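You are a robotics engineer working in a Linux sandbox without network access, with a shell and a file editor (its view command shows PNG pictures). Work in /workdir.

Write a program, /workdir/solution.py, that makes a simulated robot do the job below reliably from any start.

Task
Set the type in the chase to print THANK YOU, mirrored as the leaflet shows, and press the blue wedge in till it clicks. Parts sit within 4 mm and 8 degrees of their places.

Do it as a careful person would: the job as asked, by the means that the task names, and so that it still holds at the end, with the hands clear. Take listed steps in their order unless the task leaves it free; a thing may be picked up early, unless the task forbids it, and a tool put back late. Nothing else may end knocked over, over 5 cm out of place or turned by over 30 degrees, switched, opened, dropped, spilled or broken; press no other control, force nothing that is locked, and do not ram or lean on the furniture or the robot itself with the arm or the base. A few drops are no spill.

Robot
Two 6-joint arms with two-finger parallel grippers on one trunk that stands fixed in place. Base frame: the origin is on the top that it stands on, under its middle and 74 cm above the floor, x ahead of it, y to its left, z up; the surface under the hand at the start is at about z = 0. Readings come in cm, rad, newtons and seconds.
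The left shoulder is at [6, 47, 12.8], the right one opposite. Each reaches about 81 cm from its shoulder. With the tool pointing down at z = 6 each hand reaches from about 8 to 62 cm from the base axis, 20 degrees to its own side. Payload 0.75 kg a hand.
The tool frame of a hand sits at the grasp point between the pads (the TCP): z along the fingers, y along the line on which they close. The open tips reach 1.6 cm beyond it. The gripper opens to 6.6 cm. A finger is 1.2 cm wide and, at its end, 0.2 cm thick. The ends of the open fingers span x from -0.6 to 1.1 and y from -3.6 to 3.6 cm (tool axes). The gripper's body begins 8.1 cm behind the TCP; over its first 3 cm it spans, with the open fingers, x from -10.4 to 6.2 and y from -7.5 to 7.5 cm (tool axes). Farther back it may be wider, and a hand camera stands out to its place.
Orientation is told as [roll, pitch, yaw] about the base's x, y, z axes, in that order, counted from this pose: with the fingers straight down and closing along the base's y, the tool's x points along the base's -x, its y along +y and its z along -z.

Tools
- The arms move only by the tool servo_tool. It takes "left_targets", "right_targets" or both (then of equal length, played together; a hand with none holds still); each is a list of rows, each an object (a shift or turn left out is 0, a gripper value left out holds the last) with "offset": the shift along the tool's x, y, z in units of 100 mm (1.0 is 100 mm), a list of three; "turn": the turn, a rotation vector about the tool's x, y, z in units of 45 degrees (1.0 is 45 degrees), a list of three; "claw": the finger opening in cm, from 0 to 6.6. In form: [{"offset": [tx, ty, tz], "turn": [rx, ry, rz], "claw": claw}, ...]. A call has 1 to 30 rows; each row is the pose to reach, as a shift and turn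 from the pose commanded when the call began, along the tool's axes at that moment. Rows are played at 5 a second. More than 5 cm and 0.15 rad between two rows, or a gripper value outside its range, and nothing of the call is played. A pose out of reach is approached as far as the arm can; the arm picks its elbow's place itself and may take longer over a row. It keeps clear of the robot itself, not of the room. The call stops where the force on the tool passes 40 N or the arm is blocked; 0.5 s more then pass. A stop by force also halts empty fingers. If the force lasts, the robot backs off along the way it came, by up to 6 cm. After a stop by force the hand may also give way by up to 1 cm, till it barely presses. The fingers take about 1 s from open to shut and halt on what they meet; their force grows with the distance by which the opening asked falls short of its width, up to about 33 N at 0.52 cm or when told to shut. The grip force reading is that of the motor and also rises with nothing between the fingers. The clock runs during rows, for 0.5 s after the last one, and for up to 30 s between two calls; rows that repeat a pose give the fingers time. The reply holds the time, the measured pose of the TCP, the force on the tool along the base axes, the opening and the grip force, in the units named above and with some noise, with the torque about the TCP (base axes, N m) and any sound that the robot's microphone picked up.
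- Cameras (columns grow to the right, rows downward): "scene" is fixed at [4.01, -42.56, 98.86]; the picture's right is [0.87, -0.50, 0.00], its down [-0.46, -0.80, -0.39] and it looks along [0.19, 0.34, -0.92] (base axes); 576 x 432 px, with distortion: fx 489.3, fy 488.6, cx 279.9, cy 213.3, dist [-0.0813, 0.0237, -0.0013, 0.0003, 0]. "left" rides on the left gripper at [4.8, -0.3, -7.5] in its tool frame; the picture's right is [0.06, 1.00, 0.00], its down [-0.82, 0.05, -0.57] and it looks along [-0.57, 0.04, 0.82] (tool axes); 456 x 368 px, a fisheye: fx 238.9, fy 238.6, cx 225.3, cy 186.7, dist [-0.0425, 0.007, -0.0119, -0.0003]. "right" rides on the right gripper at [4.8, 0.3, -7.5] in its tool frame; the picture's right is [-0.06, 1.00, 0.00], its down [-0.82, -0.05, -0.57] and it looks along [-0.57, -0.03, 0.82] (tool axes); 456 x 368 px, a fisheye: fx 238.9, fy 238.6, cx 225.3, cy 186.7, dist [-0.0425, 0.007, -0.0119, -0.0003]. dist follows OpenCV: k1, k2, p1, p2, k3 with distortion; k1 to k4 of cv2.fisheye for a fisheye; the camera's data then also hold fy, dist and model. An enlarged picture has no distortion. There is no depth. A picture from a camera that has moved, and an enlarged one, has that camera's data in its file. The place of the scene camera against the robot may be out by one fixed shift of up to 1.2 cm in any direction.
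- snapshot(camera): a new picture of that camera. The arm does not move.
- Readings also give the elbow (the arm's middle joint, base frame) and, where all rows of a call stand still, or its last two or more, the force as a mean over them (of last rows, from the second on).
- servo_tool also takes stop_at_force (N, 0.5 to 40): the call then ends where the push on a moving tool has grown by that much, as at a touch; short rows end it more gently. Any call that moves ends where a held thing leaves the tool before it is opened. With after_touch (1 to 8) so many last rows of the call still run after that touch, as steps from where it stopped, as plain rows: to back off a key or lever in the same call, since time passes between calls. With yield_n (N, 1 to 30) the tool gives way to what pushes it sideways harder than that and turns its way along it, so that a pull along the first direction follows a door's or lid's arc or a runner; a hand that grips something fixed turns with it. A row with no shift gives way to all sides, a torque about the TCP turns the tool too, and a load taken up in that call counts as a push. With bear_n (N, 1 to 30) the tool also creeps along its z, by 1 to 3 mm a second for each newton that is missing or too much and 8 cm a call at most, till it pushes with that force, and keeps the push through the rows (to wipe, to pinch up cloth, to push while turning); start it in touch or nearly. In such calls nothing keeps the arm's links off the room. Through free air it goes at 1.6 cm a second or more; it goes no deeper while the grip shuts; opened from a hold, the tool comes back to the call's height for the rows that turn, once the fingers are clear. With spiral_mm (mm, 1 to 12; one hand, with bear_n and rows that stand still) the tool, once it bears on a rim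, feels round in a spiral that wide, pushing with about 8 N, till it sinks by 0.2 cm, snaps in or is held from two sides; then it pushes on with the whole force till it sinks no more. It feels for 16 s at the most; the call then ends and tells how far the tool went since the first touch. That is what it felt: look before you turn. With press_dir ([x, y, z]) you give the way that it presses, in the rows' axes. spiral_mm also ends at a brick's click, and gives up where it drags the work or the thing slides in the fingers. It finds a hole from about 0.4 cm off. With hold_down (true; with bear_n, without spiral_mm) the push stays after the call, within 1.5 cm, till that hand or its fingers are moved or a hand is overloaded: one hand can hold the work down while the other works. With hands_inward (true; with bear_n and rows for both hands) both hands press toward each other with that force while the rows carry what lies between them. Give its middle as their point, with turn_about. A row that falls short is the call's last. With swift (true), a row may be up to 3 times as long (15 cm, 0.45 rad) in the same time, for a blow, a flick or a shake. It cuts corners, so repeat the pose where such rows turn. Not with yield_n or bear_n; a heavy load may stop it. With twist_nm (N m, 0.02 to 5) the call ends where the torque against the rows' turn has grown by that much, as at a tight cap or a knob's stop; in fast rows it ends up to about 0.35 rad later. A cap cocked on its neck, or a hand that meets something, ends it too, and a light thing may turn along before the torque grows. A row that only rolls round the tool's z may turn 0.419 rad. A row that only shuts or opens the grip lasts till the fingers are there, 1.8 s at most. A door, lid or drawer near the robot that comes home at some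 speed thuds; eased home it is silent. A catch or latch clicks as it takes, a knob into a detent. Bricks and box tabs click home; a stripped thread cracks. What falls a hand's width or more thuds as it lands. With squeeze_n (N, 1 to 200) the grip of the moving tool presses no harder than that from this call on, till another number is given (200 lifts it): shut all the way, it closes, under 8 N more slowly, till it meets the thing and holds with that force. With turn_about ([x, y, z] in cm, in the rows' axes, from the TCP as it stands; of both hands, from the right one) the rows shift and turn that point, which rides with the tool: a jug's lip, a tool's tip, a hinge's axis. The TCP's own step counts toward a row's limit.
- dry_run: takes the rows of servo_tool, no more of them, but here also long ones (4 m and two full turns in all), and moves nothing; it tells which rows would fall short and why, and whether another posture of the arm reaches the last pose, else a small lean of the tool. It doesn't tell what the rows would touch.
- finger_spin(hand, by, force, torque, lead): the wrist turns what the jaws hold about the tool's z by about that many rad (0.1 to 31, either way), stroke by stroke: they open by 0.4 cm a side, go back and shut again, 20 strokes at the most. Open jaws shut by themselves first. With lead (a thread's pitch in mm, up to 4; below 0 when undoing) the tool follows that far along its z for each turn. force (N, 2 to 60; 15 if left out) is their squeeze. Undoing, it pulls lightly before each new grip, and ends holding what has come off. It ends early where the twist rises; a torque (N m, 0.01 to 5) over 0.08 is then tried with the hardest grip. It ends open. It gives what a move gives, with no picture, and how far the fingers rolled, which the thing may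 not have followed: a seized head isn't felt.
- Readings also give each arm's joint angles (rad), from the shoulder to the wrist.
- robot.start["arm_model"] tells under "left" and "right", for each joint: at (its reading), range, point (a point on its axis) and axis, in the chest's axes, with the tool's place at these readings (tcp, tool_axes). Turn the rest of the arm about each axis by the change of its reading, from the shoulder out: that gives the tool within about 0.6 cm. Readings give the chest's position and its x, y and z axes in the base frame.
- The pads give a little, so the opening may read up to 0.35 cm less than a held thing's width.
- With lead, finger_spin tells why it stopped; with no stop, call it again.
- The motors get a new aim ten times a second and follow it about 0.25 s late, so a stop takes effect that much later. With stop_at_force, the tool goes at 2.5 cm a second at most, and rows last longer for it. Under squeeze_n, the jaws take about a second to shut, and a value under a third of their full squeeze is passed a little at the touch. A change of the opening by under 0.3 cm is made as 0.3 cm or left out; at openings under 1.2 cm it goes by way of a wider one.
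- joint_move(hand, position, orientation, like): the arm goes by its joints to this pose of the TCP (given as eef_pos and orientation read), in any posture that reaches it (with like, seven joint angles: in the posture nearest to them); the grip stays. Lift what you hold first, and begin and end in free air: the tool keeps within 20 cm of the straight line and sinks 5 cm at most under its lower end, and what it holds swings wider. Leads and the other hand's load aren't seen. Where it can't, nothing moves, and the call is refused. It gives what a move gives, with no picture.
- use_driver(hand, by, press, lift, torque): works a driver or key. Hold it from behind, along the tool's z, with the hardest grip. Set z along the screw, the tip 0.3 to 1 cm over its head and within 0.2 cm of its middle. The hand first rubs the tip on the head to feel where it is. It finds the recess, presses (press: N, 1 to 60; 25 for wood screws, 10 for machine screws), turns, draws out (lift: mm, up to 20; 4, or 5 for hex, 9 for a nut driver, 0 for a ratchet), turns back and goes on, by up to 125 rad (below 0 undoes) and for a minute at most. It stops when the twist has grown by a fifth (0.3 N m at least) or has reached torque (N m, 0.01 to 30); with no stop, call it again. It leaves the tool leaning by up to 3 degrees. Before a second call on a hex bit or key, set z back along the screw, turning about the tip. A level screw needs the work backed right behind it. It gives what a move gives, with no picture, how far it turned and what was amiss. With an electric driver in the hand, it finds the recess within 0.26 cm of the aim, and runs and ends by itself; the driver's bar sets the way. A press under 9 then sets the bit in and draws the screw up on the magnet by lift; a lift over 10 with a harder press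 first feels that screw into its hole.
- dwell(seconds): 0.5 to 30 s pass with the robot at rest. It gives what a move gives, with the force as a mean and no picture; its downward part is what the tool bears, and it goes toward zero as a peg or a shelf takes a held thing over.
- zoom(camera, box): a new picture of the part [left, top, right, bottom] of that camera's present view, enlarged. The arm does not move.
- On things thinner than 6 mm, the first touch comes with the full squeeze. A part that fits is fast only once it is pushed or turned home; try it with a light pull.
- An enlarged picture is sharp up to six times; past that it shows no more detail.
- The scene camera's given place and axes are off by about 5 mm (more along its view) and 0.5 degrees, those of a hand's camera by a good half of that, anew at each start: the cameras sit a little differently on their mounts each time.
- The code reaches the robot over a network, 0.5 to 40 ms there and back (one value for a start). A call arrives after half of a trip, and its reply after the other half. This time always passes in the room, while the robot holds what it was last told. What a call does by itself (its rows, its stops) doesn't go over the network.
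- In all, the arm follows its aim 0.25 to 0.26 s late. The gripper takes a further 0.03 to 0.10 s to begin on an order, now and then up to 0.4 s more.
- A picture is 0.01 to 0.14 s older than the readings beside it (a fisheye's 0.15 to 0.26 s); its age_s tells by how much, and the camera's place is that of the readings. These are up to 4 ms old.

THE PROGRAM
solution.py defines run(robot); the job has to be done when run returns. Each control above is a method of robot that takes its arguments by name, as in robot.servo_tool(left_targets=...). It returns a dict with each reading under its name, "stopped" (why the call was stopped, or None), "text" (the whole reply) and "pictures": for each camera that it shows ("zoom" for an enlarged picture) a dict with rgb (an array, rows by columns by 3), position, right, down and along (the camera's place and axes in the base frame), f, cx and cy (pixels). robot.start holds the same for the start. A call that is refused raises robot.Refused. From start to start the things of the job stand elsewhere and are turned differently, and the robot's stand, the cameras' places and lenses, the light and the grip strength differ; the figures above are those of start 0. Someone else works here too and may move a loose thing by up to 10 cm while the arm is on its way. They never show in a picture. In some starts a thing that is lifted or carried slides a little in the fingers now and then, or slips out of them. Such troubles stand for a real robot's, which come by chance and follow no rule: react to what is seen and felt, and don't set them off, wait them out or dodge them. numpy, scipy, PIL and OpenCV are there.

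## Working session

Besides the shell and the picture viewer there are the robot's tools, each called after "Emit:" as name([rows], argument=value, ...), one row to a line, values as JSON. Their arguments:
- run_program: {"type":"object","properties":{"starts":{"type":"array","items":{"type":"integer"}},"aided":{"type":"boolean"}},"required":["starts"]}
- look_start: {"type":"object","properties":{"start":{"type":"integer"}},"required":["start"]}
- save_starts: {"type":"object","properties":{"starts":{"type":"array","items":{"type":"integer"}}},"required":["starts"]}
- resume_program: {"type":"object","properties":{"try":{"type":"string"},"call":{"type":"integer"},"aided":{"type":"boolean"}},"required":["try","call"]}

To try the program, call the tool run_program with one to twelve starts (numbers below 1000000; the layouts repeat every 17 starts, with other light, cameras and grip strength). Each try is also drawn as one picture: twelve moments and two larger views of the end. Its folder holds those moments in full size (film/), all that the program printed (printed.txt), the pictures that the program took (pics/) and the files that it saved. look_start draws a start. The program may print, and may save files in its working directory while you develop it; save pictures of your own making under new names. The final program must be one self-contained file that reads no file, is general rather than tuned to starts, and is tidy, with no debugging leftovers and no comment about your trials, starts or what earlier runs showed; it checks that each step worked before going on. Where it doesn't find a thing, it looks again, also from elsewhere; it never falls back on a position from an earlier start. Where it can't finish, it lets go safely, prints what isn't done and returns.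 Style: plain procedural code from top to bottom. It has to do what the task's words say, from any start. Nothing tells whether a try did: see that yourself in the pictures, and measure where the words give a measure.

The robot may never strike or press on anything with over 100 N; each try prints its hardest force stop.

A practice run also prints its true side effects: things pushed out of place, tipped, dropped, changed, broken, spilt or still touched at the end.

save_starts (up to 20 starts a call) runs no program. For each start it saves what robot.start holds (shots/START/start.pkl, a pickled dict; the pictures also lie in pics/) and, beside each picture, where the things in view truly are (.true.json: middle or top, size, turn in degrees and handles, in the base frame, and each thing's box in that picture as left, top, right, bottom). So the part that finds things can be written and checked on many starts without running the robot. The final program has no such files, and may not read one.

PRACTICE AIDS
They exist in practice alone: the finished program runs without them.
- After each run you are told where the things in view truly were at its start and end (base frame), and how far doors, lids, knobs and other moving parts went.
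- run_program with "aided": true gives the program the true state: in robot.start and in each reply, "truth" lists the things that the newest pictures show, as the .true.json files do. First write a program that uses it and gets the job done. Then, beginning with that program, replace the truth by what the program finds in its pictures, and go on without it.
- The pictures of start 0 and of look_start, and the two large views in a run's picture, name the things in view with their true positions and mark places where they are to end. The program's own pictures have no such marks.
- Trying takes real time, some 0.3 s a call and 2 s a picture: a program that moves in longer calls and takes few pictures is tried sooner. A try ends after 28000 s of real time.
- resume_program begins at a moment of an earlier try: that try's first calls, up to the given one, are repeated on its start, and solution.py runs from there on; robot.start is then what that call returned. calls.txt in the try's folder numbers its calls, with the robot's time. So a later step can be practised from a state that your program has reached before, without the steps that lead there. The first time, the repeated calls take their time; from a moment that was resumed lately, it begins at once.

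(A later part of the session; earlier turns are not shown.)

View /workdir/tmp/ends.png

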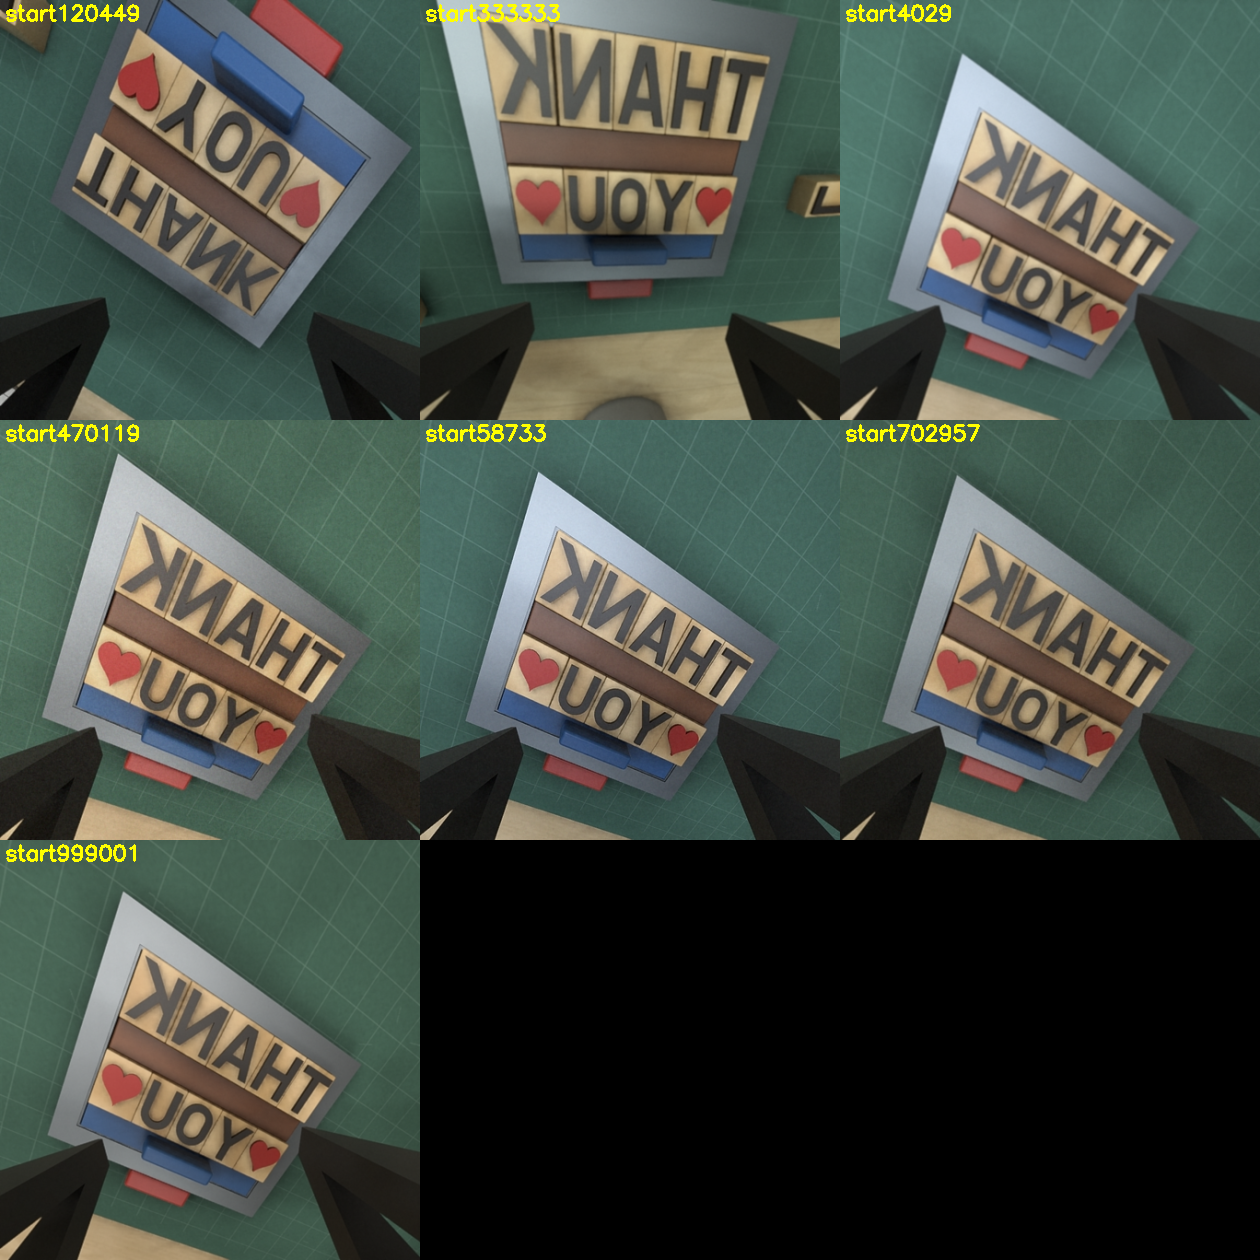

